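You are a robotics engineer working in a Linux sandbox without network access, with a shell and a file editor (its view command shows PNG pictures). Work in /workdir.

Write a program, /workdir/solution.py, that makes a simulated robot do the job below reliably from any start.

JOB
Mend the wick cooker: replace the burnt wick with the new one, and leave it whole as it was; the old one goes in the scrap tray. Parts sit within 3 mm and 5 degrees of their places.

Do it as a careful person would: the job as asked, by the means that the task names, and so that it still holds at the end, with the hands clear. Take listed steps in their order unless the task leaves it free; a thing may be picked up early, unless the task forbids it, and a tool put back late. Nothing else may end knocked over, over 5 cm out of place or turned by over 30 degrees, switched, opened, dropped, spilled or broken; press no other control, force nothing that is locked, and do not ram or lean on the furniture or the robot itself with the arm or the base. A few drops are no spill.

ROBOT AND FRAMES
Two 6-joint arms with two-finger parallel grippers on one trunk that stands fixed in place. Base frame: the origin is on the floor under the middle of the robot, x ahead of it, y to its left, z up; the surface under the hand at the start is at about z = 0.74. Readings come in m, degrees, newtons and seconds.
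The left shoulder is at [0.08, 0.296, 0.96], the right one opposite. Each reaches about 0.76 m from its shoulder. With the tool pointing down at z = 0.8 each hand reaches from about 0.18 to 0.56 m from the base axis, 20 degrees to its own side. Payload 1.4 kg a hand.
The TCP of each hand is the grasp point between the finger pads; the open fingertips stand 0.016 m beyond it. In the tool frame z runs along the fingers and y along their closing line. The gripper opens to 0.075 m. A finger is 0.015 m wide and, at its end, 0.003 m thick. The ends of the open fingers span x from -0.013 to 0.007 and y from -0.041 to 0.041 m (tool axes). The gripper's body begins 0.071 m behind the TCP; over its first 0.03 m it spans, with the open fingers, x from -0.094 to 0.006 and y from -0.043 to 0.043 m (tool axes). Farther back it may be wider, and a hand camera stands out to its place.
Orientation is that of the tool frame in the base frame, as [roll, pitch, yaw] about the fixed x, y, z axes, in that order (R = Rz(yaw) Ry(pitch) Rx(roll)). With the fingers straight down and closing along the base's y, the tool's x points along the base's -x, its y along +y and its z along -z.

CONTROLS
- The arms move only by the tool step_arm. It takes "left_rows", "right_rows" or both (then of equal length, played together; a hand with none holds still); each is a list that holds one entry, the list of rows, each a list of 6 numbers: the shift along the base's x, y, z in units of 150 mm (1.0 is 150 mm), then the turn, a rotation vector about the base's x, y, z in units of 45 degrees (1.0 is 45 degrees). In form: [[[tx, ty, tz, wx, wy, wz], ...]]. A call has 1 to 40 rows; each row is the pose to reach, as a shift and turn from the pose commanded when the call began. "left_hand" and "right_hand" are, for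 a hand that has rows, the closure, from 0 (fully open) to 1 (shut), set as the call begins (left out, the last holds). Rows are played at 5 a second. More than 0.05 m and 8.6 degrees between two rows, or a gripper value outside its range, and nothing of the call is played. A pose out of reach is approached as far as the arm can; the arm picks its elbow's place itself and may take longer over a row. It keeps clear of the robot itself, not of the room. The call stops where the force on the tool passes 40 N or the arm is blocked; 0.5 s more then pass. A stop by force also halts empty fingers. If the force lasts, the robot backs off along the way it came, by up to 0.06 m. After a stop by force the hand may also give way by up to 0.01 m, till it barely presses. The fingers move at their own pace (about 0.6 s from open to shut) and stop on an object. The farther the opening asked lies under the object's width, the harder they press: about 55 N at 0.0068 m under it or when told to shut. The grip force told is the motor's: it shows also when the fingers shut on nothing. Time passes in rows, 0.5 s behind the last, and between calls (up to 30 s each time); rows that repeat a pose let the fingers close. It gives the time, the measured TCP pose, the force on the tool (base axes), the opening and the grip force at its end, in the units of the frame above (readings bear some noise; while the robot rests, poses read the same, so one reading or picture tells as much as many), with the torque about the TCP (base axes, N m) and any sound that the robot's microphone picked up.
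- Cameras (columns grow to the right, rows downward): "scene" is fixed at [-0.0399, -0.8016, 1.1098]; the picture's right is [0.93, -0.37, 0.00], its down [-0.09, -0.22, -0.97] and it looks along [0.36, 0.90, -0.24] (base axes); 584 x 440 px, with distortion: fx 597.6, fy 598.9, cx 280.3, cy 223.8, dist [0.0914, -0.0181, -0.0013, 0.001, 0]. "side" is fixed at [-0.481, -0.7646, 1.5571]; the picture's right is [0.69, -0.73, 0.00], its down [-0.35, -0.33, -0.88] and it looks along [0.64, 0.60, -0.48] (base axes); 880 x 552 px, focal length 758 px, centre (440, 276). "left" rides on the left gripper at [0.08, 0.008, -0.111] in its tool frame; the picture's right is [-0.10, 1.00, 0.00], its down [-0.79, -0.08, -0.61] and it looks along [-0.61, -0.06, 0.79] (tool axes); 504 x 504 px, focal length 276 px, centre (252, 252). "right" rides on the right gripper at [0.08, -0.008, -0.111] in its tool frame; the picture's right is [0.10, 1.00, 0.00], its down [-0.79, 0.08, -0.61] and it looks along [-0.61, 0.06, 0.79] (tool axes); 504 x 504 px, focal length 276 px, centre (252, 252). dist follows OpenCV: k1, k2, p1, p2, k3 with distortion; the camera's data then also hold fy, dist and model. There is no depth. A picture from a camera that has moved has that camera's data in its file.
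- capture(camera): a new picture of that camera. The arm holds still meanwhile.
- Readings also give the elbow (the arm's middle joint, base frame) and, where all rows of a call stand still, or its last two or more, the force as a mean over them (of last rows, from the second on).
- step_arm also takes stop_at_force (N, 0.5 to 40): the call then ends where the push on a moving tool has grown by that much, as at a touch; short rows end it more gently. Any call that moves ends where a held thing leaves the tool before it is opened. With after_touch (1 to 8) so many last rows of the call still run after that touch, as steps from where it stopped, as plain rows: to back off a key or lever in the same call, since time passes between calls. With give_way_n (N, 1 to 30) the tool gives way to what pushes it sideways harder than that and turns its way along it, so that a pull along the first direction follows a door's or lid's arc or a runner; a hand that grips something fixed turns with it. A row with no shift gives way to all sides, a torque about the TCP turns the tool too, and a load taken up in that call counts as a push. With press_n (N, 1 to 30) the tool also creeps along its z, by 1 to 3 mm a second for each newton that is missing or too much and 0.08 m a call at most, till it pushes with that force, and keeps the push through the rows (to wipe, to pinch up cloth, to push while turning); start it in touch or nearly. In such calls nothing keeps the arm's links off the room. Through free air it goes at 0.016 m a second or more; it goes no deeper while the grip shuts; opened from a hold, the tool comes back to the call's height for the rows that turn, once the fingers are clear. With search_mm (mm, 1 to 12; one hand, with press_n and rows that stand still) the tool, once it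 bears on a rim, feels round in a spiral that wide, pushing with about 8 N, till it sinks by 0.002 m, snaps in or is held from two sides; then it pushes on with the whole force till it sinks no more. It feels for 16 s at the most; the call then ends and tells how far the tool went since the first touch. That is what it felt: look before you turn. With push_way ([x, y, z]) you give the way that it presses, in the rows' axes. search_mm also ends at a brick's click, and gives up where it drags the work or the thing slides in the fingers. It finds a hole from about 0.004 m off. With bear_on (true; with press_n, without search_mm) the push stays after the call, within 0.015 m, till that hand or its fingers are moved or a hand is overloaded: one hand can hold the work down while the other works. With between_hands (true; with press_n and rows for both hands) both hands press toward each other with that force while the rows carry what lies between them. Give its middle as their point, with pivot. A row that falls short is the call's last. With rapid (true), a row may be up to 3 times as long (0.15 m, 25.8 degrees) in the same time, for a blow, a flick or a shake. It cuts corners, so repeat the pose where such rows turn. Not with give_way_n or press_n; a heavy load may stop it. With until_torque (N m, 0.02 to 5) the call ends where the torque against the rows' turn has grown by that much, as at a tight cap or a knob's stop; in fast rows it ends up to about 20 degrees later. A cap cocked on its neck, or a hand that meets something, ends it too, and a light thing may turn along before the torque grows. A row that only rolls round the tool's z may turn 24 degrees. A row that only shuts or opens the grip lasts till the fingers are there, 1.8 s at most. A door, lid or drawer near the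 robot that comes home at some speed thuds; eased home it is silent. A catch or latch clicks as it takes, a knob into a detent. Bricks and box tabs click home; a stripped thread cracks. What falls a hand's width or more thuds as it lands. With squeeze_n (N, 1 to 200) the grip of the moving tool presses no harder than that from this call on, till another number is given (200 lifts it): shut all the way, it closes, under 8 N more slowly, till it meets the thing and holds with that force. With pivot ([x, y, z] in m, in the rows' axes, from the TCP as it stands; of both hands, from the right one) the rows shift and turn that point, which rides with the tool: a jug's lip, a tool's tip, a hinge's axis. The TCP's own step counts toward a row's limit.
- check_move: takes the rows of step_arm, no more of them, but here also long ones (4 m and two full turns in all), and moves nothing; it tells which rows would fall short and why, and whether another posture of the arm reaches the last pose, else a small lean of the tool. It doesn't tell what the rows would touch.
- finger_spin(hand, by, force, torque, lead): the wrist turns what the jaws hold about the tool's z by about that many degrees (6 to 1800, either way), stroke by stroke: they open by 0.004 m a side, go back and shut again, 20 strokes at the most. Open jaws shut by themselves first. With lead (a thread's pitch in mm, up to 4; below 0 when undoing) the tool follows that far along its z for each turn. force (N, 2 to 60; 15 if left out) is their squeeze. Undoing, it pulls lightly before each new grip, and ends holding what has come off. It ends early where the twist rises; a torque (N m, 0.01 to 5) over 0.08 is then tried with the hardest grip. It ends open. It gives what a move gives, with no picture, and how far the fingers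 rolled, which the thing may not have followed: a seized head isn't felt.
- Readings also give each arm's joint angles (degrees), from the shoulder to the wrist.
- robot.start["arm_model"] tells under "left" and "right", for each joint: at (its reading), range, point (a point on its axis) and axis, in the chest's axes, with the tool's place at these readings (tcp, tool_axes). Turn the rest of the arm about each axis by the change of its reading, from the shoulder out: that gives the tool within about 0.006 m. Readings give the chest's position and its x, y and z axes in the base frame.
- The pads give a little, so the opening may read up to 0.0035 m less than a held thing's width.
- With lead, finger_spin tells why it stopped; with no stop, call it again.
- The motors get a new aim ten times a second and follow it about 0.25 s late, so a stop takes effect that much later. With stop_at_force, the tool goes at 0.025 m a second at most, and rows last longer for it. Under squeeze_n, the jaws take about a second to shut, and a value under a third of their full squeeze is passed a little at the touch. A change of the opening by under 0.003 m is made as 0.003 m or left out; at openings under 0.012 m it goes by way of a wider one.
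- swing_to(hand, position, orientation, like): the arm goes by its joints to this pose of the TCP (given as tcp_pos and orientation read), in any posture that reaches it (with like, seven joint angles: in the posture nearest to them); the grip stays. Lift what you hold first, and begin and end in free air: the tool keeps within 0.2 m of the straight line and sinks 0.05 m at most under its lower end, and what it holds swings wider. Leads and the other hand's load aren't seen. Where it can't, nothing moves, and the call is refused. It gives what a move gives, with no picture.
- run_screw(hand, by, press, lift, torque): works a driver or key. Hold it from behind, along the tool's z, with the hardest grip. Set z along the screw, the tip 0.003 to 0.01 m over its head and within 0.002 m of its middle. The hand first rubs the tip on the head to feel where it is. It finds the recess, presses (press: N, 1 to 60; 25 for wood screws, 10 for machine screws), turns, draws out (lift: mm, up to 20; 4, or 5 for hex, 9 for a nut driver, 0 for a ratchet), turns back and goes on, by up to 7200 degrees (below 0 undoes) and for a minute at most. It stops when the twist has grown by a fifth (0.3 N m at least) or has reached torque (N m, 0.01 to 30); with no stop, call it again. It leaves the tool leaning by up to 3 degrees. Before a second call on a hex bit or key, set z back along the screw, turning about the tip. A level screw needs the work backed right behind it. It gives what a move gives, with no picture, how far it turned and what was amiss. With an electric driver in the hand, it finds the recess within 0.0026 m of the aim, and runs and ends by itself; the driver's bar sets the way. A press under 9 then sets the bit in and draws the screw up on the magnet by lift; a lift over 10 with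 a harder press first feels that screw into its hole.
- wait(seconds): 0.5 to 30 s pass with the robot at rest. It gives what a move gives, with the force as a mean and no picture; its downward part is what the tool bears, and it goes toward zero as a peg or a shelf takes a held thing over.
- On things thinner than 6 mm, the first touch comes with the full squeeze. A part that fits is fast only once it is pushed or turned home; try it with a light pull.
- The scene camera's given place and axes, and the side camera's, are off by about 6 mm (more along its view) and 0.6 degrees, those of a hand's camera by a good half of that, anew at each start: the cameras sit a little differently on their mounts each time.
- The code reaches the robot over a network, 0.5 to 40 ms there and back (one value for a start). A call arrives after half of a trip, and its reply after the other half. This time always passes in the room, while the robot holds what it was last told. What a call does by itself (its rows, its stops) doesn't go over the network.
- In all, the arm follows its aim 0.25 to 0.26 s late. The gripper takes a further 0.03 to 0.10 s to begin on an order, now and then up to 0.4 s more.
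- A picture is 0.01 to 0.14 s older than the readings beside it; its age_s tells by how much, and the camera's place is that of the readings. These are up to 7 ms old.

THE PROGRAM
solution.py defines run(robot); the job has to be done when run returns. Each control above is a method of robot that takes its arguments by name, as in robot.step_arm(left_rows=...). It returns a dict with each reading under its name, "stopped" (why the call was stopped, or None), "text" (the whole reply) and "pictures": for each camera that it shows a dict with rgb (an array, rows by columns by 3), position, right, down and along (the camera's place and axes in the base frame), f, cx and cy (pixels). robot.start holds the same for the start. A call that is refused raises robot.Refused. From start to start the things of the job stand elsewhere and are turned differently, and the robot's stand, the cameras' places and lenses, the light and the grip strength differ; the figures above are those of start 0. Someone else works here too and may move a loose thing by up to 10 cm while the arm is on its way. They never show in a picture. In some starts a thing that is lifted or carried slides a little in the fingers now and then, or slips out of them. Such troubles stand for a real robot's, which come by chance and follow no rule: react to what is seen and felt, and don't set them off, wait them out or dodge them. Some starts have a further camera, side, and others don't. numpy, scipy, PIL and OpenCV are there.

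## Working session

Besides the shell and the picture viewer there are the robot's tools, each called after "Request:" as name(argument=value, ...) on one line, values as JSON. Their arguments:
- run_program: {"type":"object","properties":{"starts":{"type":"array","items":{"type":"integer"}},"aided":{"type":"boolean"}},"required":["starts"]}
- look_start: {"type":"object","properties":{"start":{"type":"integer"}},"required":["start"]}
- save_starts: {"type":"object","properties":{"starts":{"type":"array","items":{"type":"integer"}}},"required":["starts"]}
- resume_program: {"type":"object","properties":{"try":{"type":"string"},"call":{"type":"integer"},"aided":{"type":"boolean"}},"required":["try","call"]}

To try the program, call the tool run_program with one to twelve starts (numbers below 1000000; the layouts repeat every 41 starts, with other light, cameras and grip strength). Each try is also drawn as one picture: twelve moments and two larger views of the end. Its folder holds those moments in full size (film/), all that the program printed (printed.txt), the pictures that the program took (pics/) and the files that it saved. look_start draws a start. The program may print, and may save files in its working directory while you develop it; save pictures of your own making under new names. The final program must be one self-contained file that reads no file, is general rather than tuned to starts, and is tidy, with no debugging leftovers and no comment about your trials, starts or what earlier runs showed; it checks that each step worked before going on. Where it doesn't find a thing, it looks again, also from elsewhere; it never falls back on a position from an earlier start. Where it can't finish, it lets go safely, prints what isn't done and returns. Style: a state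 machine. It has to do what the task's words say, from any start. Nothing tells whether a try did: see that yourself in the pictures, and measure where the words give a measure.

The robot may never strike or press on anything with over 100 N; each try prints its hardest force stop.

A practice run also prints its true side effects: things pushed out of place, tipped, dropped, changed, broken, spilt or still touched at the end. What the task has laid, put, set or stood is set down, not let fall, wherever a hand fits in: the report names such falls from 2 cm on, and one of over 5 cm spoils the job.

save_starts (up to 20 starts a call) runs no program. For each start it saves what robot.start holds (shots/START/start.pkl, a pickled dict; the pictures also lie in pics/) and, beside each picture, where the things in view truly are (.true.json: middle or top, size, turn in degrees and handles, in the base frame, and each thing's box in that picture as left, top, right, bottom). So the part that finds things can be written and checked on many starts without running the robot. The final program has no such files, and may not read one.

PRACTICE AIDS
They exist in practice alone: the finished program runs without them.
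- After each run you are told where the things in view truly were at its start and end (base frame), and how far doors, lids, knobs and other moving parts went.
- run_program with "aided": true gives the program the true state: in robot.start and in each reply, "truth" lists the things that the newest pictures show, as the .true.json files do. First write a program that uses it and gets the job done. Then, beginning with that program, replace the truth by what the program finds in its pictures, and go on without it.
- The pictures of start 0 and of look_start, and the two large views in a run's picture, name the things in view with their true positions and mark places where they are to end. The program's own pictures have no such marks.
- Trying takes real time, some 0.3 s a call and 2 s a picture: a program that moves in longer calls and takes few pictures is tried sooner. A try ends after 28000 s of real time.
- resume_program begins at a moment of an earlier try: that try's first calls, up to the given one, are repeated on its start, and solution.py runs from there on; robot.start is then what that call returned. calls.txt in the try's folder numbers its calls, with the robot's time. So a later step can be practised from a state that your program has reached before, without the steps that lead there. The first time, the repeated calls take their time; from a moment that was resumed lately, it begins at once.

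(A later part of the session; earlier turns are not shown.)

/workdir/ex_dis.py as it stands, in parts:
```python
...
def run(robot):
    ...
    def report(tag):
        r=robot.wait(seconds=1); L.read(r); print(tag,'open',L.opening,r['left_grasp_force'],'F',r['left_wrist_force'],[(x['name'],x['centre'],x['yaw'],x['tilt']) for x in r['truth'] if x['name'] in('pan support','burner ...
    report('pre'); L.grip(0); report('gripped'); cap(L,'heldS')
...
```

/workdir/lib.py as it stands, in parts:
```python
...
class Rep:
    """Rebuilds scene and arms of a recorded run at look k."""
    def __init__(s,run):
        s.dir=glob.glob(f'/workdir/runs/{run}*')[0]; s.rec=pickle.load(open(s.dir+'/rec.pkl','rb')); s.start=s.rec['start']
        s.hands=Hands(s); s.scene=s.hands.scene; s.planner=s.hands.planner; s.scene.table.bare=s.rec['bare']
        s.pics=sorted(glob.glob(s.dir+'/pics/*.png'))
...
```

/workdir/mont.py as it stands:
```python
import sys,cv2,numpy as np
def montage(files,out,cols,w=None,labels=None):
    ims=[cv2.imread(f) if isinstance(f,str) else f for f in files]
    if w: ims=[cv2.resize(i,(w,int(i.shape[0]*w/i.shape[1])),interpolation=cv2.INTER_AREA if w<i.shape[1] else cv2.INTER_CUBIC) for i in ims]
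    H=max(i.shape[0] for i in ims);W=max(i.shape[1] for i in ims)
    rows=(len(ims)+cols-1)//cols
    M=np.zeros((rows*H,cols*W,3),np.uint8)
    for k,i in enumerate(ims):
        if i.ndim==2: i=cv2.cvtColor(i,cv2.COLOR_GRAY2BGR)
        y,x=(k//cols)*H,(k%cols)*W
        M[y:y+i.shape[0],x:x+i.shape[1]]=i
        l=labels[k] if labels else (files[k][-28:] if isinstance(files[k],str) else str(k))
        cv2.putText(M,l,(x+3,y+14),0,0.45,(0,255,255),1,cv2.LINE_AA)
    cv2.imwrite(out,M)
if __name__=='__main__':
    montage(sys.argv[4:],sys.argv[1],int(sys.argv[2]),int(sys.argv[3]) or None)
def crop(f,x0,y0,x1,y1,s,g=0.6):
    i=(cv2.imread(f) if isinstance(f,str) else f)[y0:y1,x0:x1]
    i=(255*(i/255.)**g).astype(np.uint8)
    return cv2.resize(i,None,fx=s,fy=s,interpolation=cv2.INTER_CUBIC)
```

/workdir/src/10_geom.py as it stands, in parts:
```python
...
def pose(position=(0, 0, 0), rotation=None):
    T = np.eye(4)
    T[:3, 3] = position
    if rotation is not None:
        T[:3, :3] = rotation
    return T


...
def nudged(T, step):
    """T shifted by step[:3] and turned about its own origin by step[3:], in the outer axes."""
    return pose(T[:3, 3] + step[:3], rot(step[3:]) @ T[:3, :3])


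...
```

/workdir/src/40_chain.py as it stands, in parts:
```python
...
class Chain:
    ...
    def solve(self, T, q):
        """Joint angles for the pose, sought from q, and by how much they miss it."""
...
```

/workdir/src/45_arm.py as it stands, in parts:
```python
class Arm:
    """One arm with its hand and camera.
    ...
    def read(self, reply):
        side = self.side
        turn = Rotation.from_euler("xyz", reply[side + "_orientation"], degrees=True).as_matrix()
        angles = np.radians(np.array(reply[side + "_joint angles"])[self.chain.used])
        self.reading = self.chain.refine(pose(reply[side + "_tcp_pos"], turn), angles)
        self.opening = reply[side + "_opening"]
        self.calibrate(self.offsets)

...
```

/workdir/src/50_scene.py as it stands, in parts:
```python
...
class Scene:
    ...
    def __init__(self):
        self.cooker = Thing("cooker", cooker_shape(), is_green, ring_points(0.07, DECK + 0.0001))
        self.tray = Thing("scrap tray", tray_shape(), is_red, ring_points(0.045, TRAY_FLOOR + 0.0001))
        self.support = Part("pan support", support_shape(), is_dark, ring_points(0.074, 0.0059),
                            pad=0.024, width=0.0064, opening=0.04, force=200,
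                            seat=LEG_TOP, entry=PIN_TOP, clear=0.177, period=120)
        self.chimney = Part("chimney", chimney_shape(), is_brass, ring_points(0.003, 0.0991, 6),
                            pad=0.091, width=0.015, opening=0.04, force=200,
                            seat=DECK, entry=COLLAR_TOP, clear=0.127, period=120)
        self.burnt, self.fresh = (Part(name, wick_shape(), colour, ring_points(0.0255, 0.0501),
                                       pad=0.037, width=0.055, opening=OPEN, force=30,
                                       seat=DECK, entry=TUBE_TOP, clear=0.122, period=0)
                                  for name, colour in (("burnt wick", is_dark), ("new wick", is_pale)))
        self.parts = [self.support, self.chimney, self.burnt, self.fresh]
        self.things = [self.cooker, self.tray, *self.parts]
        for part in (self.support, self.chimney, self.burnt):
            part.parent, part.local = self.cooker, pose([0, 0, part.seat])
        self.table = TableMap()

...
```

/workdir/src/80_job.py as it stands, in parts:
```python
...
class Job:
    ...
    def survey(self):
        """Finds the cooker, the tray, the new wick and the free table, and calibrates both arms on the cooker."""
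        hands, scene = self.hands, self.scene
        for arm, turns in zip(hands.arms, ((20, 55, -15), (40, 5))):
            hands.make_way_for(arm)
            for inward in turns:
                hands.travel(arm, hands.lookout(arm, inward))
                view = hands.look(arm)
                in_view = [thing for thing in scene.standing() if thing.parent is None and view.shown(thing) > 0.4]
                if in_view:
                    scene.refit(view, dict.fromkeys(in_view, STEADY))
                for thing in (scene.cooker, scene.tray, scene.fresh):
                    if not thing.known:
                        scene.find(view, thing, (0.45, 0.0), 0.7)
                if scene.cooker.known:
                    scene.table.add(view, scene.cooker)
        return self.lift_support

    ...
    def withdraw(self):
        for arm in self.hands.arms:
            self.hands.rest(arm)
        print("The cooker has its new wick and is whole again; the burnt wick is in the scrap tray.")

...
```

```bash
cd /workdir; cat > fr.py <<'EOF'
from lib import *
def series(run,side='left'):
    """per call: joint commands of all rows, reading before and after, load"""
    R=Rep(run); arm=Arm(R,side); ch=arm.chain
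    def rd(r):
        T=pose(r[side+'_tcp_pos'],Rotation.from_euler('xyz',r[side+'_orientation'],degrees=True).as_matrix())
        arm.read(r); return T,arm.reading
    C,q=rd(R.start); qc=q; out=[]; exact=False
    for n,k,r,l in R.rec['calls']:
        if side+'_rows' not in k: continue
        cm=[qc]
        for row in k[side+'_rows'][0]:
            T=nudged(C,np.array(row)*np.repeat([.15,np.pi/4],3)); cm.append(ch.solve(T,cm[-1])[0])
        C=T; qc=cm[-1]; T1,q1=rd(r)
        out.append(dict(n=n,cm=np.array(cm),q0=q,q1=q1,load=[a for a,b in l if b==side],stop=r['stopped'],exact=exact,force=r[side+'_wrist_force'],J=arm.jacobian,T=T1,short='short' in r['text'] or 'commanded pose is now' in r['text']))
        q=q1
        if out[-1]['short']: C,qc,exact=T1,q1,True
    return out,ch
if __name__=='__main__':
    np.set_printoptions(formatter={'float':lambda x:'%5.1f'%x})
    S,ch=series(sys.argv[1])
    for s in S:
        if int(sys.argv[2])<=s['n']<=int(sys.argv[3]):
            print(s['n'],len(s['cm'])-1,'q',np.degrees(s['q1'][1:4]),'run',np.degrees(s['q1']-s['q0']),'lead',np.degrees(s['cm'][-2]-s['q1']),'end',np.degrees(s['cm'][-1]-s['q1'])[1:4],*[x[:3] for x in s['load']],'S'*s['short'])
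EOF
python3 fr.py 010_start44 0 260
```

```text
3 5 q [  5.2  89.0  85.9] run [ -0.0  -0.0   0.0   0.0   0.0  -0.0] lead [  0.0  -0.0   0.0  -0.0  -0.0   0.0] end [ -0.0   0.0  -0.0] 
8 17 q [ -3.3  94.8  76.1] run [ 57.3  -8.5   5.8  -9.9  -1.5  36.5] lead [  0.6  -1.3   1.6  -1.9  -0.6   1.3] end [  0.2   0.5  -0.3] 
10 12 q [ -1.7  96.1  77.1] run [ 35.4   1.5   1.3   1.0  -0.7   0.9] lead [  0.4   0.9   0.8   1.1  -0.7   0.9] end [ -0.6  -0.4  -0.5] 
12 20 q [ -3.0  95.6  75.5] run [-70.3  -1.3  -0.5  -1.6   0.9  -0.5] lead [ -0.2  -1.3  -0.9  -0.5  -0.8  -0.7] end [  0.2   0.2   1.1] 
14 10 q [ -2.5  96.0  77.1] run [-30.1   0.5   0.4   1.6  -0.3  -0.6] lead [ -0.2   1.2   0.2   1.2  -1.1  -0.5] end [ -0.3   0.2  -0.4] 
20 19 q [ 24.0  79.7  59.0] run [ 65.0  26.5 -16.3 -18.1  -4.8 -12.3] lead [  0.1   0.8  -0.7  -1.5  -0.9  -1.1] end [ -0.6   0.5   0.1] 
21 5 q [ 24.0  79.7  59.0] run [ -0.1  -0.0  -0.0   0.0  -0.1   0.0] lead [ -0.1  -0.6   0.5   0.1   0.3  -0.2] end [ -0.6   0.5   0.1] 
23 6 q [ 23.9  85.1  53.8] run [ -0.1  -0.1   5.4  -5.2   0.0   0.4] lead [ -0.5  -2.2   1.7  -2.0   0.2   0.7] end [ -0.8   0.6  -0.4] 
25 7 q [ 24.0  91.0  47.0] run [  0.0   0.1   5.9  -6.9   0.0   0.0] lead [ -0.5   1.4   1.1  -1.5   0.3  -0.3] end [ -0.0  -0.1   0.1] 
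26 2 q [ 24.2  90.9  47.2] run [ -0.1   0.2  -0.1   0.3   0.1  -0.1] lead [ -0.7   1.9  -1.9   1.9   1.4  -1.2] end [ -0.2  -0.2  -0.0] 
27 2 q [ 24.1  90.9  47.2] run [  0.0  -0.0   0.0  -0.0  -0.0   0.0] lead [ -0.1   2.1  -2.2   1.9   0.2  -0.2] end [ -0.2  -0.2  -0.0] 
28 2 q [ 24.2  90.8  47.3] run [  0.0   0.0  -0.0   0.1   0.0  -0.0] lead [ -0.1   2.4  -2.5   2.0   0.2  -0.1] end [ -0.2  -0.2  -0.1] 
29 2 q [ 24.3  90.7  47.3] run [  0.0   0.1  -0.2   0.0  -0.0   0.0] lead [ -0.1   2.5  -2.7  -0.1   0.2  -0.1] end [ -0.3   0.0  -0.1] 
30 2 q [ 24.4  90.4  47.3] run [  0.0   0.1  -0.2   0.0  -0.0   0.0] lead [ -0.1   2.5  -2.7  -0.1   0.2  -0.2] end [ -0.4   0.2  -0.1] 
32 8 q [ 24.3  90.5  47.3] run [ -0.0  -0.0   0.1  -0.0  -0.0  -0.0] lead [ -0.1  -0.4   0.2  -0.1   0.3  -0.1] end [ -0.4   0.2  -0.1] 
34 7 q [ 24.3  89.1  49.1] run [ -0.0  -0.0  -1.4   1.8   0.0   0.3] lead [ -0.1  -2.3  -1.5   2.3   0.2  -0.4] end [ -0.9  -0.4   0.7] pan 
35 8 q [ 24.3  86.4  53.5] run [  0.0   0.0  -2.7   4.4   0.0  -0.5] lead [ -0.1  -2.6  -1.5   1.0   0.2  -0.9] end [ -1.2  -0.3  -0.8] pan 
36 9 q [ 24.3  83.8  56.8] run [ -0.0  -0.0  -2.6   3.3   0.1   0.5] lead [ -0.1  -2.8  -1.7  -0.2   0.1   0.6] end [ -1.4  -0.5  -1.9] pan 
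38 4 q [ 24.3  81.8  60.3] run [  0.0   0.0  -2.0   3.5   0.0  -0.0] lead [ -0.1  -2.0  -2.1   0.6   0.2  -0.1] end [ -0.6  -0.8  -1.1] pan 
39 4 q [ 24.3  81.8  59.6] run [ -0.0  -0.0   0.0  -0.7   0.0  -0.0] lead [ -0.1  -1.9  -2.2  -2.5   0.2  -0.1] end [ -0.6  -0.9  -0.7] pan 
40 15 q [ 17.6  91.8  53.1] run [-32.8  -6.7  10.0  -6.5   5.6  12.4] lead [ -0.2   0.8  -2.5  -2.0   1.0   1.3] end [ -0.6  -1.3  -0.3] pan 
41 4 q [ 17.5  91.1  55.0] run [ -0.2  -0.1  -0.7   1.9  -0.6   0.6] lead [ -0.3  -1.9  -1.9  -0.3  -1.1   1.0] end [ -0.6  -0.5  -2.0] pan 
42 4 q [ 17.5  91.1  53.8] run [  0.0  -0.0  -0.0  -1.2  -0.2  -0.2] lead [ -0.3  -1.9  -1.8  -2.6  -0.9  -0.8] end [ -0.5  -0.5  -0.8] pan 
43 11 q [ 29.9 113.2  20.7] run [ -0.0  12.4  22.1 -33.1   0.0  -0.2] lead [ -0.3   0.5   0.5  -3.3  -0.0  -0.6] end [ -0.8  -0.9  -1.6] pan 
45 6 q [ 31.0 112.8  16.9] run [  0.0   1.1  -0.4  -3.8  -0.1   0.8] lead [ -0.3   0.6  -1.9  -2.3   0.3   0.8] end [ -0.9  -0.7  -0.5] pan 
46 8 q [ 32.4 114.0  15.0] run [  0.0   1.4   1.2  -1.9   0.1  -0.2] lead [ -0.3   1.3   0.3  -2.6   0.1  -1.0] end [ -0.0  -1.0  -0.9] pan 
47 5 q [ 33.0 113.2  15.1] run [ -0.0   0.6  -0.8   0.1   0.2  -0.1] lead [ -0.3   1.4  -1.3  -3.5  -0.1  -0.9] end [ -0.0  -0.0  -1.8] pan 
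48 5 q [ 32.9 113.3  15.1] run [ -0.0  -0.0   0.1  -0.0   0.0  -0.0] lead [  0.1   0.0  -0.1  -1.7  -0.1   0.1] end [  0.0  -0.1  -1.7] pan 
49 10 q [ 25.7 108.5  25.7] run [  0.2  -7.3  -4.8  10.6   0.1   0.1] lead [  0.0  -1.8  -1.2   1.4   0.0   0.2] end [ -0.5   0.1  -0.3] 
51 7 q [ 17.4  91.3  49.6] run [ -0.1  -8.3 -17.2  24.0  -0.1   0.1] lead [  0.3  -0.9  -2.0   2.4   0.2   0.3] end [  0.4  -0.7   0.6] 
52 11 q [ 29.6  73.9  58.7] run [ 34.8  12.2 -17.5   9.0  -0.7  -1.1] lead [ -0.0   1.9  -2.0   1.5   0.7  -0.8] end [  0.5  -0.7  -0.3] 
53 5 q [ 29.6  73.9  58.6] run [  0.0  -0.0  -0.0  -0.0   0.1   0.0] lead [ -0.4   0.5  -0.7  -0.3   0.6   0.1] end [  0.5  -0.7  -0.3] 
55 7 q [ 30.3  79.1  51.7] run [ -0.9   0.7   5.3  -6.9  -0.1  -0.3] lead [ -0.4   1.3   1.5  -1.8   0.2  -0.6] end [ -0.0   0.2  -0.0] 
56 2 q [ 30.3  79.8  52.2] run [  0.2  -0.0   0.7   0.5   0.0   0.3] lead [  0.4  -2.1   2.2   1.5   1.3   1.1] end [ -0.0   0.2  -0.5] 
58 7 q [ 31.2  84.6  46.0] run [ -0.0   0.9   4.8  -6.2  -0.1  -0.1] lead [  0.3   1.4   1.6  -2.0   0.1  -0.9] end [  0.0   0.3  -0.2] 
59 2 q [ 30.8  85.5  45.2] run [ -0.1  -0.4   0.9  -0.8  -0.1  -0.0] lead [  0.8  -2.0   1.6  -1.4   0.1  -0.9] end [  0.5  -0.4   0.5] 
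60 2 q [ 30.8  85.1  45.6] run [  0.1   0.0  -0.4   0.4   0.1  -0.1] lead [  1.2   0.4  -3.0   2.1   1.3  -1.0] end [  0.5   0.0   0.1] 
61 2 q [ 30.8  85.1  45.8] run [  0.2   0.0   0.0   0.2  -0.0   0.0] lead [  1.1   0.5   0.0   1.9   0.1  -1.1] end [  0.5   0.0  -0.1] 
63 8 q [ 30.8  85.1  45.8] run [ -0.1  -0.0   0.0   0.0  -0.0  -0.0] lead [ -0.1   0.5   0.0  -0.1   0.1   0.2] end [  0.5   0.0  -0.1] 
65 7 q [ 30.8  83.3  48.1] run [ -0.0  -0.0  -1.8   2.3   0.0  -0.0] lead [ -0.2  -1.4  -1.4   1.8   0.1   0.3] end [ -0.0  -0.1   0.1] chi 
66 8 q [ 30.8  81.7  50.6] run [ -0.0   0.0  -1.6   2.5   0.0   0.0] lead [ -0.2  -1.8  -1.9   1.9   0.1   0.2] end [ -0.4  -0.7   0.2] chi 
67 18 q [ 30.8  70.7  62.5] run [ -0.1   0.0 -11.1  11.9  -0.0  -0.1] lead [ -0.2  -2.2  -1.5   0.7   0.1   0.3] end [ -0.8  -0.2  -1.0] chi 
69 6 q [ 33.8  54.0  76.0] run [ -0.0   3.0 -16.6  13.5   0.0  -0.0] lead [ -0.3   1.2  -0.9   1.1   0.1   0.3] end [ -0.2   0.5  -0.7] chi 
70 12 q [ -1.5 101.0  62.1] run [-17.1 -35.3  47.0 -13.9   0.1   0.3] lead [ -0.6  -1.7   0.7  -1.3  -1.2  -1.1] end [ -0.4  -0.7   0.5] chi 
71 4 q [ -1.7 100.2  64.2] run [ -0.1  -0.2  -0.8   2.1  -0.1  -0.1] lead [ -0.2  -2.0  -1.8   1.3  -1.1  -1.0] end [ -0.6  -0.4  -0.4] chi 
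72 11 q [  4.0 129.5  29.3] run [ -0.1   5.6  29.3 -34.9  -0.1  -0.4] lead [ -0.1   1.3   0.6  -2.5  -1.0  -0.5] end [ -0.1  -0.8  -0.7] chi 
74 5 q [  5.9 129.6  26.1] run [  0.0   2.0   0.1  -3.3   0.1   0.5] lead [  0.2   0.8   0.9  -2.1  -0.0   1.1] end [ -0.5  -0.5  -0.4] chi 
75 7 q [  7.4 131.2  22.8] run [ -0.0   1.5   1.6  -3.3  -0.1  -0.1] lead [  0.2   1.4   1.3  -2.7  -1.0  -0.8] end [  0.1  -0.1  -1.0] chi 
76 5 q [  7.5 131.2  22.5] run [ -0.0   0.1  -0.0  -0.3  -0.0  -0.0] lead [  0.2   1.9   1.8  -3.4   0.0   0.1] end [  0.5   0.4  -1.7] chi 
77 5 q [  7.5 131.1  22.6] run [  0.1  -0.0  -0.0   0.1   0.0   0.0] lead [ -0.2   0.5   0.4  -1.8   0.0   0.1] end [  0.5   0.4  -1.8] chi 
78 10 q [  1.5 122.6  36.3] run [ -0.3  -6.0  -8.5  13.7   0.0  -0.0] lead [  0.0  -1.5  -1.1   1.1   0.1   0.3] end [ -0.1   0.3  -0.7] 
80 5 q [ -1.4 112.8  47.7] run [ -0.2  -3.0  -9.9  11.4   0.1   0.0] lead [ -0.1  -1.3  -0.9   1.8   0.0   0.3] end [  0.1   0.5   0.1] 
81 4 q [ -1.0 113.7  48.7] run [ -0.1   0.4   1.0   1.0  -0.1  -0.0] lead [  0.3   1.2   1.0   1.2   0.1   0.3] end [ -0.2  -0.3  -0.6] 
82 9 q [ 21.1  89.7  42.3] run [ 20.0  22.2 -24.0  -6.5  10.9  19.5] lead [  0.5   1.0  -1.5  -0.8   1.6   1.5] end [ -0.4  -0.2   1.0] 
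83 5 q [ 23.7  98.5  33.1] run [  0.0   2.5   8.8  -9.2   0.9   0.7] lead [  0.7   0.7   1.4  -2.3   1.1   1.0] end [ -0.7   0.1  -0.6] 
84 5 q [ 23.6  98.5  33.1] run [  0.0  -0.0  -0.0   0.0   0.0  -0.0] lead [  0.3  -0.7   0.1  -0.6   0.1   0.0] end [ -0.7   0.1  -0.6] 
86 6 q [ 24.7 102.5  25.3] run [  0.1   1.1   4.0  -7.8  -0.2  -0.3] lead [  0.6   1.2   1.3  -1.7  -0.9  -0.7] end [ -0.1  -0.1   0.1] 
87 2 q [ 25.5 101.5  25.8] run [  0.3   0.8  -1.0   0.5   0.0  -0.0] lead [  1.3   2.2  -2.1   2.0  -1.2  -1.2] end [ -0.9   0.9  -0.2] 
88 2 q [ 25.2 102.5  25.8] run [ -0.1  -0.3   1.0  -0.0  -0.0  -0.2] lead [  0.1  -3.1   1.7  -0.2  -1.6  -1.4] end [ -0.6  -0.1  -0.2] 
90 7 q [ 27.5 105.1  20.0] run [ -0.1   2.2   2.6  -5.7   0.0   0.0] lead [ -0.4   1.2   1.5  -1.8  -1.0  -0.6] end [ -0.1   0.2  -0.0] 
91 2 q [ 27.9 105.1  20.1] run [  0.0   0.5   0.0   0.1  -0.3  -0.0] lead [ -0.7   2.5   0.2   2.0  -1.9  -1.5] end [ -0.4   0.1  -0.0] 
93 8 q [ 27.9 105.2  20.1] run [  0.0  -0.0   0.0  -0.0  -0.0   0.0] lead [ -0.1  -0.4   0.1   0.0   0.2   0.3] end [ -0.4   0.1   0.0] 
95 7 q [ 27.2 104.1  22.1] run [  0.0  -0.7  -1.1   2.0   0.0   0.0] lead [  0.1  -2.2  -1.3   2.0   0.6   0.5] end [ -0.9   0.0   0.2] bur 
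96 7 q [ 26.1 102.8  24.6] run [  0.1  -1.1  -1.3   2.5   0.1   0.1] lead [ -0.1  -2.2  -1.4   2.2   0.5   0.4] end [ -0.9  -0.0   0.4] bur 
97 15 q [ 23.0  96.8  35.1] run [ -0.0  -3.1  -6.0  10.5  -0.0  -0.0] lead [ -0.3  -2.2  -1.3   0.8   0.5  -0.5] end [ -0.9  -0.0  -1.1] bur 
99 4 q [ 22.8  95.6  36.8] run [  0.0  -0.1  -1.2   1.7   0.0  -0.0] lead [  0.1  -2.2  -1.3   0.8   0.6   0.5] end [ -0.8   0.0  -1.0] bur 
100 20 q [ 61.3  29.5  58.8] run [ 30.9  38.5 -66.1  22.0 -10.6 -18.4] lead [  0.4   0.7   0.9   0.4  -1.2  -1.2] end [ -0.6   2.0  -1.3] bur 
101 4 q [ 63.5  26.9  61.1] run [  0.2   2.2  -2.6   2.3   0.1  -1.0] lead [  0.6  -0.5   2.8  -0.9  -0.4  -0.8] end [ -1.9   4.0  -2.7] bur 
102 8 q [ 61.5  49.8  41.6] run [ -0.0  -2.0  22.9 -19.5  -0.4   0.4] lead [  0.6  -0.1   1.5  -2.5  -1.0   0.8] end [ -1.6   0.3  -0.7] bur 
104 5 q [ 61.5  47.9  42.8] run [ -0.1  -0.0  -1.9   1.2  -0.0   0.6] lead [ -0.4  -2.4  -1.6   0.9  -0.2   1.0] end [ -1.0  -0.3  -0.9] bur 
105 8 q [ 62.6  51.8  35.3] run [  0.0   1.2   3.9  -7.5   0.0   0.1] lead [ -0.4   1.2   1.8  -2.1  -0.2   0.8] end [ -0.2   0.4  -0.3] bur 
106 8 q [ 63.1  54.1  32.5] run [ -0.0   0.5   2.3  -2.8  -0.0  -0.0] lead [ -0.4   1.9   1.0  -1.6  -0.3  -0.2] end [  0.5  -0.4   0.2] bur 
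107 5 q [ 63.2  54.0  32.7] run [ -0.1   0.1  -0.1   0.2  -0.0   0.0] lead [ -0.3   2.2  -1.3  -0.6  -0.2  -0.2] end [  0.7   0.0  -0.6] bur 
108 5 q [ 63.2  54.1  32.5] run [  0.0  -0.0   0.1  -0.2   0.0   0.0] lead [ -0.0   0.8  -0.1  -0.4  -0.2  -0.2] end [  0.8  -0.1  -0.4] bur 
109 10 q [ 61.1  48.1  41.7] run [ -0.0  -2.1  -6.0   9.3   0.0  -0.0] lead [  0.1  -2.5  -1.7   1.7  -0.2  -0.1] end [ -1.1  -0.4  -0.1] 
111 8 q [ 60.7  17.5  70.0] run [ -0.1  -0.4 -30.6  28.3  -0.1  -0.2] lead [  0.1  -0.7   5.0  -0.8  -0.1   0.1] end [ -2.3   6.6  -2.7] 
112 6 q [ 63.3  22.4  68.5] run [  0.0   2.6   4.9  -1.5   0.1   0.2] lead [  0.1  -2.4   5.1  -3.3   0.7   0.9] end [ -0.3   2.6  -0.9] 
113 7 q [ 59.9  26.9  66.6] run [  0.1  -3.4   4.5  -2.0  -0.0   0.0] lead [  0.0  -4.1   4.2  -3.1  -0.1  -0.1] end [ -2.6   2.9  -1.3] 
114 6 q [ 56.8  29.7  65.0] run [ -0.2  -3.1   2.8  -1.6  -0.1  -0.1] lead [  0.2  -2.7   0.6  -1.4  -0.0  -0.1] end [ -1.4  -0.4   0.3] 
115 27 q [ -3.4  93.5  79.3] run [-100.1 -60.2  63.8  14.3  -0.5  -1.8] lead [ -0.2  -1.9   2.0   0.6  -1.1  -0.6] end [ -0.5   0.6  -1.2] 
161 24 q [ 32.8  68.1  58.5] run [ 90.1  36.2 -25.5 -20.8  -0.3   0.2] lead [ -0.1   1.5  -0.6  -2.0   1.0   0.7] end [  0.0   0.7  -0.1] 
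162 7 q [ 38.2  86.7  37.3] run [ -0.0   5.4  18.7 -21.2   0.2   0.2] lead [ -0.4   1.2   0.8  -1.7   0.8   0.5] end [ -0.3  -0.6   0.2] 
163 5 q [ 38.2  86.7  37.4] run [ -0.0   0.0  -0.1   0.0   0.0  -0.0] lead [ -0.4  -0.3  -0.5   0.1  -0.2  -0.5] end [ -0.3  -0.5   0.1] 
165 8 q [ 44.7  79.5  35.7] run [ -1.8   6.5  -7.1  -1.6  -2.3  -7.0] lead [ -0.4   1.6  -1.0  -1.2  -1.1  -1.1] end [  0.1   0.3   0.6] 
166 5 q [ 44.7  80.4  37.2] run [  0.0   0.0   0.8   1.5   0.0   1.1] lead [  0.2   1.6   1.2   0.8   0.9   0.9] end [  0.2  -0.2  -1.0] 
167 2 q [ 44.8  79.9  36.4] run [  0.1   0.1  -0.4  -0.8   0.0   0.0] lead [  1.0   2.8  -2.4  -2.2   1.1   0.8] end [  0.0   0.3  -0.1] 
169 2 q [ 44.8  80.0  36.4] run [ -0.2  -0.0   0.1  -0.0  -1.3  -1.3] lead [  1.0   0.1   1.5   0.2  -2.3  -2.3] end [  0.1   0.1   0.2] 
171 7 q [ 47.1  83.2  30.9] run [ -0.0   2.3   3.2  -5.5   0.4  -0.7] lead [  0.1   1.8   0.7  -1.2   1.0  -0.9] end [  0.3  -0.7   0.6] 
173 7 q [ 48.5  80.4  33.9] run [ -0.1   1.4  -2.8   3.0  -2.5  -7.1] lead [ -0.4   1.5  -1.1   1.2  -1.0  -1.2] end [  0.0   0.2  -0.7] 
174 2 q [ 48.4  80.9  33.3] run [  0.0  -0.1   0.5  -0.6   0.3   0.0] lead [ -0.4  -2.4   1.6  -2.3   1.7  -0.1] end [  0.1  -0.1  -0.0] 
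175 2 q [ 48.4  81.0  33.0] run [ -0.0   0.0   0.1  -0.3   0.0  -0.0] lead [ -0.3  -2.5   1.3  -2.0   1.7  -0.1] end [  0.0  -0.2   0.2] 
176 2 q [ 48.5  81.0  32.7] run [ -0.1   0.0  -0.0  -0.3   0.1  -0.0] lead [ -0.3  -2.7  -0.2  -1.9   1.7  -0.1] end [  0.0  -0.2   0.5] 
178 2 q [ 48.4  81.2  32.4] run [  0.0  -0.1   0.2  -0.3   0.9   0.5] lead [  1.2  -3.2   1.6  -2.2   2.1   1.7] end [ -0.1  -0.1   0.3] 
179 2 q [ 48.4  81.6  32.2] run [  0.0   0.0   0.4  -0.2   0.5   0.8] lead [  1.1  -3.3   1.3  -2.0   2.0   1.6] end [ -0.1  -0.4   0.5] 
180 4 q [ 47.7  80.6  32.3] run [  0.1  -0.8  -1.0   0.2   0.5   1.3] lead [  0.5  -1.1  -0.7   0.3   0.5   0.5] end [  0.7   0.6   0.3] 
181 2 q [ 48.5  81.0  32.3] run [  0.0   0.9   0.4  -0.0  -0.5   0.8] lead [  1.0   2.7   1.8  -2.0  -2.1   1.7] end [ -0.2   0.1   0.4] 
182 2 q [ 48.5  81.2  32.1] run [ -0.0  -0.1   0.2  -0.2   0.2   0.7] lead [  1.0  -3.5   1.7  -2.1   1.6   1.6] end [ -0.1  -0.1   0.6] 
183 2 q [ 48.3  81.5  32.8] run [ -0.0  -0.1   0.3   0.7  -0.4  -0.0] lead [  1.1  -3.5   1.4   2.0  -1.8  -0.1] end [ -0.0  -0.4  -0.1] 
184 4 q [ 47.6  80.7  31.8] run [  0.2  -0.7  -0.8  -1.0   0.6   0.0] lead [  0.2  -1.1  -0.7  -0.5   0.4  -0.1] end [  0.7   0.4   0.9] 
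185 2 q [ 48.5  80.8  33.3] run [ -0.1   0.8   0.1   1.5  -0.3  -0.0] lead [ -0.3   2.6   2.1   1.4  -1.8  -0.2] end [ -0.1   0.3  -0.6] 
186 2 q [ 48.4  81.3  32.5] run [  0.0  -0.0   0.5  -0.8   0.0   0.0] lead [  0.8  -3.5   1.9  -2.5  -0.2  -0.2] end [ -0.1  -0.2   0.2] 
187 2 q [ 48.4  81.2  32.5] run [  0.1  -0.0  -0.1   0.0  -0.0   0.0] lead [  0.7  -3.8  -0.1  -2.4  -0.2  -0.2] end [ -0.1  -0.1   0.2] 
189 8 q [ 48.4  81.1  32.5] run [  0.0   0.0  -0.1   0.0  -0.0  -0.1] lead [ -0.4  -0.1  -0.0   0.2  -0.1  -0.1] end [ -0.1  -0.0   0.2] 
191 7 q [ 48.3  80.1  35.8] run [ -0.1  -0.1  -1.0   3.3  -0.0  -0.0] lead [ -0.3  -2.4  -1.3   1.0  -0.1  -0.1] end [ -0.9   0.0  -0.8] new 
192 9 q [ 47.6  79.2  38.0] run [ -0.0  -0.7  -0.9   2.2   0.0   0.0] lead [ -0.2  -2.8  -1.3   0.9  -0.1  -0.1] end [ -1.3   0.0  -0.9] new 
193 8 q [ 45.7  78.1  37.6] run [ -0.0  -1.9  -1.1  -0.4   0.0   0.0] lead [  0.1  -2.5  -1.0  -1.2  -0.2  -0.1] end [ -1.2   0.5   0.6] new 
195 7 q [ 42.4  67.1  52.2] run [ -0.2  -3.3 -11.0  14.6  -0.0  -0.1] lead [ -0.2  -2.7  -1.0   1.5  -0.1  -0.0] end [ -1.4   0.5  -0.4] new 
196 15 q [ 30.6  82.2  51.1] run [-20.6 -11.8  15.1  -1.1  11.3  31.2] lead [ -0.3  -2.1   0.9   0.9   1.0   1.3] end [ -0.6  -0.4  -0.9] new 
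198 4 q [ 30.6  82.2  49.9] run [  0.1   0.0   0.0  -1.2  -0.1  -0.0] lead [  0.5  -0.7   1.3  -1.7  -0.9   0.1] end [ -0.6  -0.1   0.1] new 
199 6 q [ 30.6  85.2  46.8] run [ -0.0   0.0   2.9  -3.1   0.1   0.0] lead [  0.6   1.3   0.8  -1.6   0.0   0.1] end [ -0.1  -0.6   0.3] new 
201 7 q [ 30.6  86.1  45.0] run [ -0.0  -0.0   1.0  -1.8  -1.9  -5.9] lead [  0.0   1.4   0.9  -1.4  -1.2  -1.0] end [ -0.1  -0.5   0.5] new 
202 2 q [ 30.8  85.2  46.1] run [ -0.0   0.2  -0.9   1.1  -0.3  -0.3] lead [  1.2   2.2  -1.5   1.0  -1.9  -1.7] end [ -0.3   0.4  -0.7] new 
203 2 q [ 30.8  87.1  44.8] run [  0.0   0.0   1.9  -1.3   0.1   0.3] lead [  1.2   2.3   0.9  -2.6  -0.1   1.7] end [ -0.3  -1.5   0.7] new 
204 2 q [ 30.9  86.1  45.3] run [  0.4   0.1  -1.0   0.5   0.0  -0.2] lead [  0.8   2.7  -2.5   1.6  -1.9  -1.7] end [ -0.3  -0.5   0.2] new 
205 2 q [ 31.2  86.0  45.0] run [ -0.2   0.3  -0.1  -0.3  -0.2   0.2] lead [ -1.0   2.7  -2.0  -2.2  -1.8   1.6] end [ -0.6  -0.4   0.4] new 
206 2 q [ 31.2  86.0  45.3] run [ -0.0   0.0  -0.0   0.3   0.0  -0.2] lead [ -1.0   2.6  -0.2   1.4   1.5  -1.6] end [ -0.6  -0.3   0.1] new 
207 2 q [ 31.1  86.1  45.0] run [  0.1  -0.1   0.1  -0.3   0.2   0.2] lead [ -1.2   2.9  -0.3  -2.1   1.6   1.5] end [ -0.6  -0.4   0.4] new 
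208 2 q [ 31.5  85.9  45.4] run [ -0.3   0.4  -0.2   0.4  -0.2  -0.2] lead [ -1.0   2.8  -1.9   1.3  -1.8  -1.5] end [ -0.9  -0.3   0.1] new 
209 2 q [ 30.3  85.9  45.3] run [  0.0  -1.2   0.0  -0.1   0.1   0.0] lead [  1.1  -3.6   1.2  -2.2   1.6   1.6] end [  0.3  -0.3   0.1] new 
210 2 q [ 31.5  86.3  45.0] run [  0.1   1.2   0.4  -0.4   0.1   0.3] lead [  1.2   2.9   1.3  -1.9  -0.2   1.5] end [ -0.9  -0.6   0.5] new 
211 2 q [ 30.4  86.2  45.2] run [  0.0  -1.1  -0.1   0.3  -0.1  -0.1] lead [  1.1  -3.3  -2.5   1.4  -1.7  -1.6] end [  0.2  -0.6   0.2] new 
213 2 q [ 31.9  86.0  45.2] run [ -0.5   1.5  -0.2  -0.0  -0.0  -0.1] lead [ -0.6   2.4  -2.3   0.2   1.7   0.2] end [ -1.3  -0.5   0.2] new 
214 2 q [ 31.4  85.1  45.2] run [  0.3  -0.5  -1.0  -0.0   0.1   0.0] lead [  1.3  -4.3  -1.6   0.2   1.9   1.6] end [ -0.8   0.5   0.2] new 
215 2 q [ 31.3  85.1  45.2] run [  0.1  -0.1   0.0  -0.0   0.1   0.0] lead [  1.1  -4.1   2.3   0.3   1.8   0.1] end [ -0.7   0.5   0.2] new 
216 2 q [ 31.3  85.6  45.4] run [ -0.1   0.0   0.5   0.2  -0.2  -0.0] lead [  0.1  -0.8   2.3   0.1  -1.6   0.2] end [ -0.7   0.0   0.1] new 
217 2 q [ 31.3  85.8  45.3] run [  0.1  -0.0   0.2  -0.1   0.3   0.0] lead [  1.1  -0.8   2.2  -2.0   1.6   0.1] end [ -0.7  -0.2   0.1] new 
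218 2 q [ 31.3  86.0  45.2] run [ -0.1  -0.0   0.2  -0.1  -0.2   0.0] lead [  0.0  -0.7   2.0  -2.0  -1.6   0.1] end [ -0.7  -0.5   0.2] new 
219 2 q [ 31.3  85.4  45.4] run [  0.0   0.0  -0.6   0.2   0.1  -0.0] lead [  1.1  -0.7  -1.5   0.1  -0.2   0.1] end [ -0.8   0.2   0.1] new 
220 2 q [ 31.3  86.0  45.2] run [  0.0   0.0   0.6  -0.2  -0.0   0.0] lead [ -0.0  -0.8   2.1  -2.0  -0.1   0.1] end [ -0.7  -0.4   0.2] new 
221 2 q [ 31.3  85.4  45.4] run [ -0.0  -0.0  -0.7   0.2   0.0  -0.0] lead [ -0.0  -0.7  -1.2  -0.0  -0.1   0.2] end [ -0.7   0.2  -0.0] new 
222 2 q [ 31.3  85.6  45.3] run [  0.1   0.0   0.3  -0.1  -0.0  -0.0] lead [  1.1  -0.8   2.4  -2.2  -0.1   0.1] end [ -0.7  -0.1   0.1] new 
224 2 q [ 31.0  85.6  45.3] run [  0.1  -0.4  -0.0   0.0  -0.2   0.0] lead [ -0.1  -3.8   2.5  -2.3  -1.5   0.1] end [ -0.4  -0.0   0.0] new 
225 2 q [ 31.2  86.2  45.1] run [  0.1   0.3   0.6  -0.3   0.1   0.0] lead [ -0.9   2.4   2.5  -2.3   1.6  -1.7] end [ -0.7  -0.6   0.3] new 
226 2 q [ 31.3  85.6  45.5] run [ -0.1   0.0  -0.6   0.5   0.1  -0.3] lead [ -1.2  -0.7  -1.2   0.9  -0.2  -1.6] end [ -0.8  -0.0  -0.1] new 
227 2 q [ 31.2  85.7  45.5] run [ -0.0  -0.0   0.0  -0.1  -0.1   0.5] lead [ -1.2  -0.7   2.7  -2.7  -1.5   1.3] end [ -0.7  -0.1  -0.1] new 
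228 2 q [ 31.2  85.7  45.4] run [ -0.2  -0.0  -0.0  -0.0   0.1  -0.4] lead [ -1.1  -0.8   3.0  -2.9  -0.2  -1.5] end [ -0.7  -0.1  -0.0] new 
229 2 q [ 31.4  86.2  45.2] run [  0.4   0.2   0.5  -0.3  -0.1   0.2] lead [  0.8   2.1   2.9  -3.0  -1.5   1.2] end [ -0.9  -0.6   0.2] new 
230 2 q [ 31.1  85.9  45.3] run [ -0.4  -0.4  -0.3   0.1   0.0  -0.1] lead [ -1.1  -3.6  -1.3   0.1  -0.1  -1.5] end [ -0.5  -0.3   0.1] new 
231 2 q [ 31.4  86.1  44.9] run [  0.3   0.4   0.2  -0.4   0.0  -0.0] lead [  0.7   2.1   2.8  -2.6  -0.1   0.1] end [ -0.9  -0.5   0.5] new 
232 2 q [ 31.3  86.2  44.9] run [ -0.1  -0.1   0.1   0.0  -0.0   0.0] lead [ -1.1  -3.7  -1.5   1.4  -0.1   0.1] end [ -0.7  -0.6   0.5] new 
233 2 q [ 31.3  86.1  45.3] run [ -0.0   0.0  -0.1   0.4   0.0   0.0] lead [ -1.1  -0.7  -1.6   1.3  -0.1   0.1] end [ -0.7  -0.5   0.1] new 
235 5 q [ 31.3  86.1  45.3] run [ -0.0  -0.0  -0.0  -0.0   0.0  -0.0] lead [ -0.0  -0.7  -0.5   0.1  -0.1   0.1] end [ -0.7  -0.5   0.1] new 
237 10 q [ 30.3  78.3  55.0] run [ -0.0  -1.0  -7.8   9.7  -0.0  -0.1] lead [  0.0  -2.5  -1.2   0.9  -0.1   0.2] end [ -1.0   0.2  -1.0] new 
238 5 q [ 30.4  81.9  50.3] run [  0.2   0.1   3.6  -4.7   2.1   5.9] lead [  0.5   1.1   1.3  -1.9   1.2   1.6] end [ -0.3  -0.1  -0.1] new 
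240 4 q [ 30.4  82.0  50.0] run [ -0.1   0.0   0.1  -0.3  -0.0   0.7] lead [  0.6   1.0   1.6  -1.9   0.2   1.0] end [ -0.4   0.2  -0.0] new 
241 7 q [ 30.4  84.9  46.6] run [  0.2   0.0   2.9  -3.4  -0.0  -0.3] lead [  0.4   1.6   1.0  -1.4   0.2  -0.8] end [  0.1  -0.3   0.4] new 
243 5 q [ 30.9  85.3  45.8] run [  0.4   0.5   0.4  -0.8   0.1   0.1] lead [  0.2   1.3   1.4  -1.5   0.1   0.2] end [ -0.1  -0.0   0.3] new 
244 2 q [ 31.5  86.0  46.2] run [ -0.0   0.6   0.7   0.4  -0.1   0.0] lead [ -1.2   2.3   2.4   0.9   0.1   0.2] end [ -0.7  -0.7  -0.1] new 
245 2 q [ 31.4  85.4  45.5] run [ -0.2  -0.1  -0.6  -0.7   0.2  -0.1] lead [ -1.0  -0.5  -1.5  -2.4   1.7  -1.4] end [ -0.6  -0.1   0.6] new 
246 2 q [ 31.4  85.8  46.5] run [ -0.1   0.1   0.4   0.9  -0.1  -0.0] lead [  1.0   2.1   2.3   0.6  -1.3   0.3] end [ -0.7  -0.5  -0.4] new 
247 2 q [ 31.4  85.5  46.3] run [  0.1  -0.0  -0.3  -0.2   0.0   0.0] lead [  1.3   2.3  -1.3  -3.0   0.1   0.3] end [ -0.6  -0.2  -0.2] new 
248 2 q [ 31.5  85.4  45.8] run [  0.0   0.1  -0.1  -0.5   0.0   0.0] lead [  1.3   2.4  -0.0  -2.7   0.0   0.2] end [ -0.7  -0.1   0.3] new 
249 2 q [ 31.4  85.5  46.2] run [  0.2  -0.1   0.1   0.4  -0.0  -0.0] lead [  1.0  -0.7   2.3   0.7   0.1   0.3] end [ -0.6  -0.2  -0.1] new 
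250 2 q [ 31.4  85.5  45.3] run [ -0.0   0.0  -0.0  -0.9   0.0   0.0] lead [ -1.1   2.5  -0.1  -2.1   0.0   0.2] end [ -0.6  -0.2   0.8] new 
251 2 q [ 31.4  85.5  45.7] run [ -0.0  -0.0   0.1   0.4  -0.0  -0.0] lead [ -1.2   2.6  -0.2   1.4   0.1   0.3] end [ -0.6  -0.3   0.4] new 
252 2 q [ 31.6  85.5  46.2] run [ -0.1   0.2  -0.0   0.5   0.0   0.0] lead [ -1.1   2.6  -0.1   0.9   0.1   0.3] end [ -0.8  -0.2  -0.0] new 
253 2 q [ 31.1  85.5  46.1] run [  0.0  -0.5  -0.0  -0.0   0.0   0.1] lead [ -0.0  -3.3  -0.3  -2.6   0.0   0.2] end [ -0.3  -0.2  -0.0] new 
255 2 q [ 31.3  85.5  45.9] run [ -0.1   0.2   0.0  -0.2   0.2  -0.0] lead [ -1.1   3.1  -0.1  -2.6   1.7   0.3] end [ -0.5  -0.3   0.3] new 
256 2 q [ 31.3  85.5  45.9] run [  0.0  -0.0   0.0   0.0  -0.1   0.3] lead [ -0.0   3.2  -0.1   1.0  -1.3   1.2] end [ -0.5  -0.3   0.3] new 
257 2 q [ 31.4  85.5  46.0] run [ -0.0   0.1  -0.0   0.1   0.0  -0.0] lead [  0.0   3.4  -0.1   1.1   0.0  -1.5] end [ -0.6  -0.2   0.2] new 
258 2 q [ 31.6  85.5  46.0] run [ -0.2   0.2  -0.1   0.0  -0.0  -0.3] lead [  0.2   3.3  -0.0   0.1   0.1  -1.5] end [ -0.7  -0.2   0.2] new 
259 2 q [ 31.5  85.5  46.0] run [  0.0  -0.0   0.0  -0.0  -0.0   0.0] lead [  1.3  -0.7  -0.3   0.2   0.1   1.3] end [ -0.7  -0.3   0.2] new 
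260 2 q [ 31.5  85.5  46.0] run [  0.1  -0.0   0.0   0.0  -0.0   0.1] lead [  1.3  -0.7  -0.3   0.2   0.1   1.4] end [ -0.7  -0.3   0.2] new 
```

```bash
cd /workdir; cat > fr2.py <<'EOF'
from fr import *
import re
np.set_printoptions(formatter={'float':lambda x:'%5.2f'%x})
PARTS=['pan support','chimney','burnt wick','new wick']
def data(run,side):
    S,ch=series(run,side); log=open(glob.glob(f'/workdir/runs/{run}*')[0]+'/log.txt').read()
    free={int(m) for m in re.findall(r'\[(\d+) \d+s\]   follow . \d+  err',log)}
    D=[[] for _ in range(6)]
    for s in S:
        if s['n'] not in free or s['short'] or s['q1'][2]<np.radians(35): continue
        cm=np.degrees(s['cm']); run_=np.degrees(s['q1']-s['q0']); lead=cm[-2]-np.degrees(s['q1']); way=np.sign(cm[-2]-cm[-1])
        for j in range(6):
            if abs(cm[-2,j]-cm[-1,j])>.1 and way[j]*run_[j]>1 and (way[j]*np.diff(cm[1:-1,j])>-0.02).all():
                D[j].append((lead[j],way[j],s['J'][2,j],PARTS.index(s['load'][0]) if s['load'] else -1,*s['q1'],abs(cm[-3,j]-cm[-4,j]),s['exact']))
    return [np.array(d) for d in D]
if __name__=='__main__':
  for run in sys.argv[1:]:
    for side in ('left','right'):
        D=data(run,side); print(run,side)
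        for j,d in enumerate(D):
            if len(d)<8: continue
            y,w,g=d[:,0],d[:,1],d[:,2]; L=np.c_[d[:,3]==0,d[:,3]==1,d[:,3]>1]*g[:,None]
            gm={1:-.35,2:-.3,3:0.03}.get(j,0)
            A=np.c_[np.ones(len(y)),w,g-gm,w*(g-gm),L]
            x=np.linalg.solve(A.T@A+np.diag([0,0,.002,.002,.001,.001,.001]),A.T@y)
            A0=A[:,:2]; x0=np.linalg.lstsq(A0,y,rcond=None)[0]
            print('  j',j+1,'n',len(y),'g',np.array([g.min(),g.max()]),'x',x,'rms %.2f (simple %.2f)'%((y-A@x).std(),(y-A0@x0).std()))
EOF
python3 fr2.py 010_start44 010_start54 010_start62 010_start43
```

```text
010_start44 left
  j 1 n 51 g [ 0.00  0.00] x [-0.05  0.39  0.00  0.00  0.00  0.00  0.00] rms 0.23 (simple 0.23)
  j 2 n 62 g [-0.57 -0.23] x [-0.26  1.40 -0.37 -3.25  1.70  0.53  1.13] rms 0.30 (simple 0.46)
  j 3 n 73 g [-0.33 -0.22] x [ 0.07  1.35 -1.42 -5.12  1.96  1.25  0.14] rms 0.40 (simple 0.45)
  j 4 n 89 g [-0.08  0.02] x [-0.24  0.77 -2.34 -10.67 22.21  2.57  5.29] rms 0.47 (simple 0.59)
  j 5 n 32 g [-0.01  0.01] x [ 0.01  0.96 -5.30 -1.45 -0.00  0.00  0.36] rms 0.39 (simple 0.40)
  j 6 n 42 g [-0.00  0.00] x [ 0.02  1.10 -1.52 -0.33 -0.06  0.00  0.07] rms 0.38 (simple 0.38)
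010_start44 right
  j 1 n 45 g [ 0.00  0.00] x [-0.15  0.34  0.00  0.00  0.00  0.00  0.00] rms 0.25 (simple 0.25)
  j 2 n 47 g [-0.52 -0.24] x [-0.26  1.22  0.22 -3.62  0.00  0.00  0.54] rms 0.56 (simple 0.69)
  j 3 n 64 g [-0.33 -0.25] x [-0.34  0.92 -4.95  9.99  0.00  0.00 -2.32] rms 1.04 (simple 1.06)
  j 4 n 57 g [-0.08 -0.00] x [-0.52  0.80 -7.34 -6.40  0.00  0.00  8.73] rms 0.56 (simple 0.62)
  j 5 n 20 g [-0.03  0.04] x [-0.01  1.37  3.69  5.85  0.00  0.00  2.53] rms 0.17 (simple 0.22)
  j 6 n 34 g [-0.01  0.00] x [ 0.17  0.81  5.75 -2.92  0.00  0.00 -0.28] rms 0.55 (simple 0.55)
010_start54 left
  j 1 n 51 g [-0.00 -0.00] x [-0.03  0.50  0.00  0.00  0.00  0.00  0.00] rms 0.16 (simple 0.16)
  j 2 n 53 g [-0.49 -0.24] x [-0.15  1.44 -1.12 -4.49  3.34  0.15  1.06] rms 0.21 (simple 0.42)
  j 3 n 56 g [-0.32 -0.22] x [-0.08  1.26 -3.34 -1.82  2.38  2.03 -0.38] rms 0.33 (simple 0.41)
  j 4 n 73 g [-0.07 -0.00] x [ 0.14  0.29  3.27 -17.68 10.93 -0.35 -0.93] rms 0.35 (simple 0.52)
  j 5 n 27 g [-0.02  0.00] x [-0.18  0.96 -9.46 -6.87  1.41  0.00  0.00] rms 0.36 (simple 0.40)
  j 6 n 32 g [ 0.00  0.00] x [ 0.00  1.20  0.63 -0.28  0.18  0.00  0.00] rms 0.26 (simple 0.26)
010_start54 right
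  j 1 n 39 g [-0.00 -0.00] x [-0.01  0.25  0.00  0.00  0.00  0.00  0.00] rms 0.22 (simple 0.22)
  j 2 n 40 g [-0.53 -0.24] x [-0.01  1.57 -0.91 -3.51  0.00  0.00  0.00] rms 0.37 (simple 0.57)
  j 3 n 47 g [-0.33 -0.21] x [-0.76  1.21  8.56  0.90  0.00  0.00  0.00] rms 0.43 (simple 0.51)
  j 4 n 47 g [-0.08  0.04] x [-0.02  1.25 -3.25 -5.01  0.00  0.00  0.00] rms 0.50 (simple 0.55)
  j 5 n 26 g [-0.06  0.05] x [-0.15  0.76  7.16  0.87  0.00  0.00  0.00] rms 0.62 (simple 0.64)
  j 6 n 25 g [-0.00  0.00] x [-0.12  0.94  0.77  3.12  0.00  0.00  0.00] rms 0.51 (simple 0.51)
010_start62 left
  j 1 n 84 g [ 0.00  0.00] x [-0.06  0.44  0.00  0.00  0.00  0.00  0.00] rms 0.20 (simple 0.20)
  j 2 n 58 g [-0.43 -0.24] x [-0.20  1.46  0.33 -3.05  3.27  0.00  0.00] rms 0.29 (simple 0.36)
  j 3 n 69 g [-0.34 -0.23] x [-0.10  1.38  1.56 -6.55  2.41  0.04  0.00] rms 0.42 (simple 0.49)
  j 4 n 84 g [-0.09 -0.00] x [ 0.15  0.34  4.00 -18.88 13.56 -5.60  0.00] rms 0.33 (simple 0.54)
  j 5 n 41 g [-0.01  0.01] x [ 0.01  1.17 -9.91 -8.72  2.69  0.00  0.00] rms 0.35 (simple 0.38)
  j 6 n 49 g [-0.00  0.00] x [-0.06  1.10  0.26  0.30 -0.30  0.00  0.00] rms 0.23 (simple 0.23)
010_start62 right
  j 1 n 80 g [ 0.00  0.00] x [-0.19  0.13  0.00  0.00  0.00  0.00  0.00] rms 0.22 (simple 0.22)
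  j 2 n 58 g [-0.46 -0.24] x [ 0.01  1.60  0.62 -3.61  0.00  0.00  0.00] rms 0.33 (simple 0.38)
  j 3 n 50 g [-0.30 -0.25] x [-0.52  1.33  9.48 -6.21  0.00  0.00  0.00] rms 0.54 (simple 0.57)
  j 4 n 42 g [-0.05 -0.00] x [-0.26  0.92 -2.85  0.62  0.00  0.00  0.00] rms 0.51 (simple 0.52)
  j 5 n 49 g [-0.01  0.01] x [-0.60  0.79 11.98 13.51  0.00  0.00  0.00] rms 0.56 (simple 0.59)
  j 6 n 44 g [-0.00  0.00] x [-0.64  1.02  2.66  1.16  0.00  0.00  0.00] rms 0.51 (simple 0.51)
010_start43 left
  j 1 n 68 g [ 0.00  0.00] x [ 0.06  0.39  0.00  0.00  0.00  0.00  0.00] rms 0.12 (simple 0.12)
  j 2 n 53 g [-0.46 -0.24] x [-0.30  1.40  1.08 -4.13  0.00  0.00  0.00] rms 0.25 (simple 0.39)
  j 3 n 45 g [-0.29 -0.25] x [-0.05  1.15 -0.21 -0.65  5.04  0.00  0.00] rms 0.32 (simple 0.39)
  j 4 n 40 g [-0.04  0.00] x [ 0.04  0.94  1.89 -8.32 -21.93  0.00  0.00] rms 0.25 (simple 0.37)
  j 5 n 33 g [-0.01  0.01] x [-0.02  0.98 -16.65 -3.53  0.00  0.00  0.00] rms 0.40 (simple 0.45)
  j 6 n 42 g [-0.00  0.00] x [ 0.17  1.38 -0.96 -0.29  0.00  0.00  0.00] rms 0.35 (simple 0.35)
010_start43 right
  j 1 n 52 g [ 0.00  0.00] x [-0.51  0.09  0.00  0.00  0.00  0.00  0.00] rms 0.29 (simple 0.29)
  j 2 n 33 g [-0.56 -0.22] x [ 0.06  1.36  1.13 -2.60  0.00  0.00  0.00] rms 0.25 (simple 0.30)
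  j 3 n 24 g [-0.36 -0.21] x [-0.33  1.10 -5.17 -0.22  0.00  0.00  0.00] rms 0.29 (simple 0.37)
  j 4 n 18 g [-0.11  0.04] x [ 0.37  1.34 13.11  4.48  0.00  0.00  0.00] rms 0.27 (simple 0.42)
  j 6 n 9 g [-0.00  0.00] x [-0.20  0.46  0.60 -0.86  0.00  0.00  0.00] rms 0.34 (simple 0.34)
```

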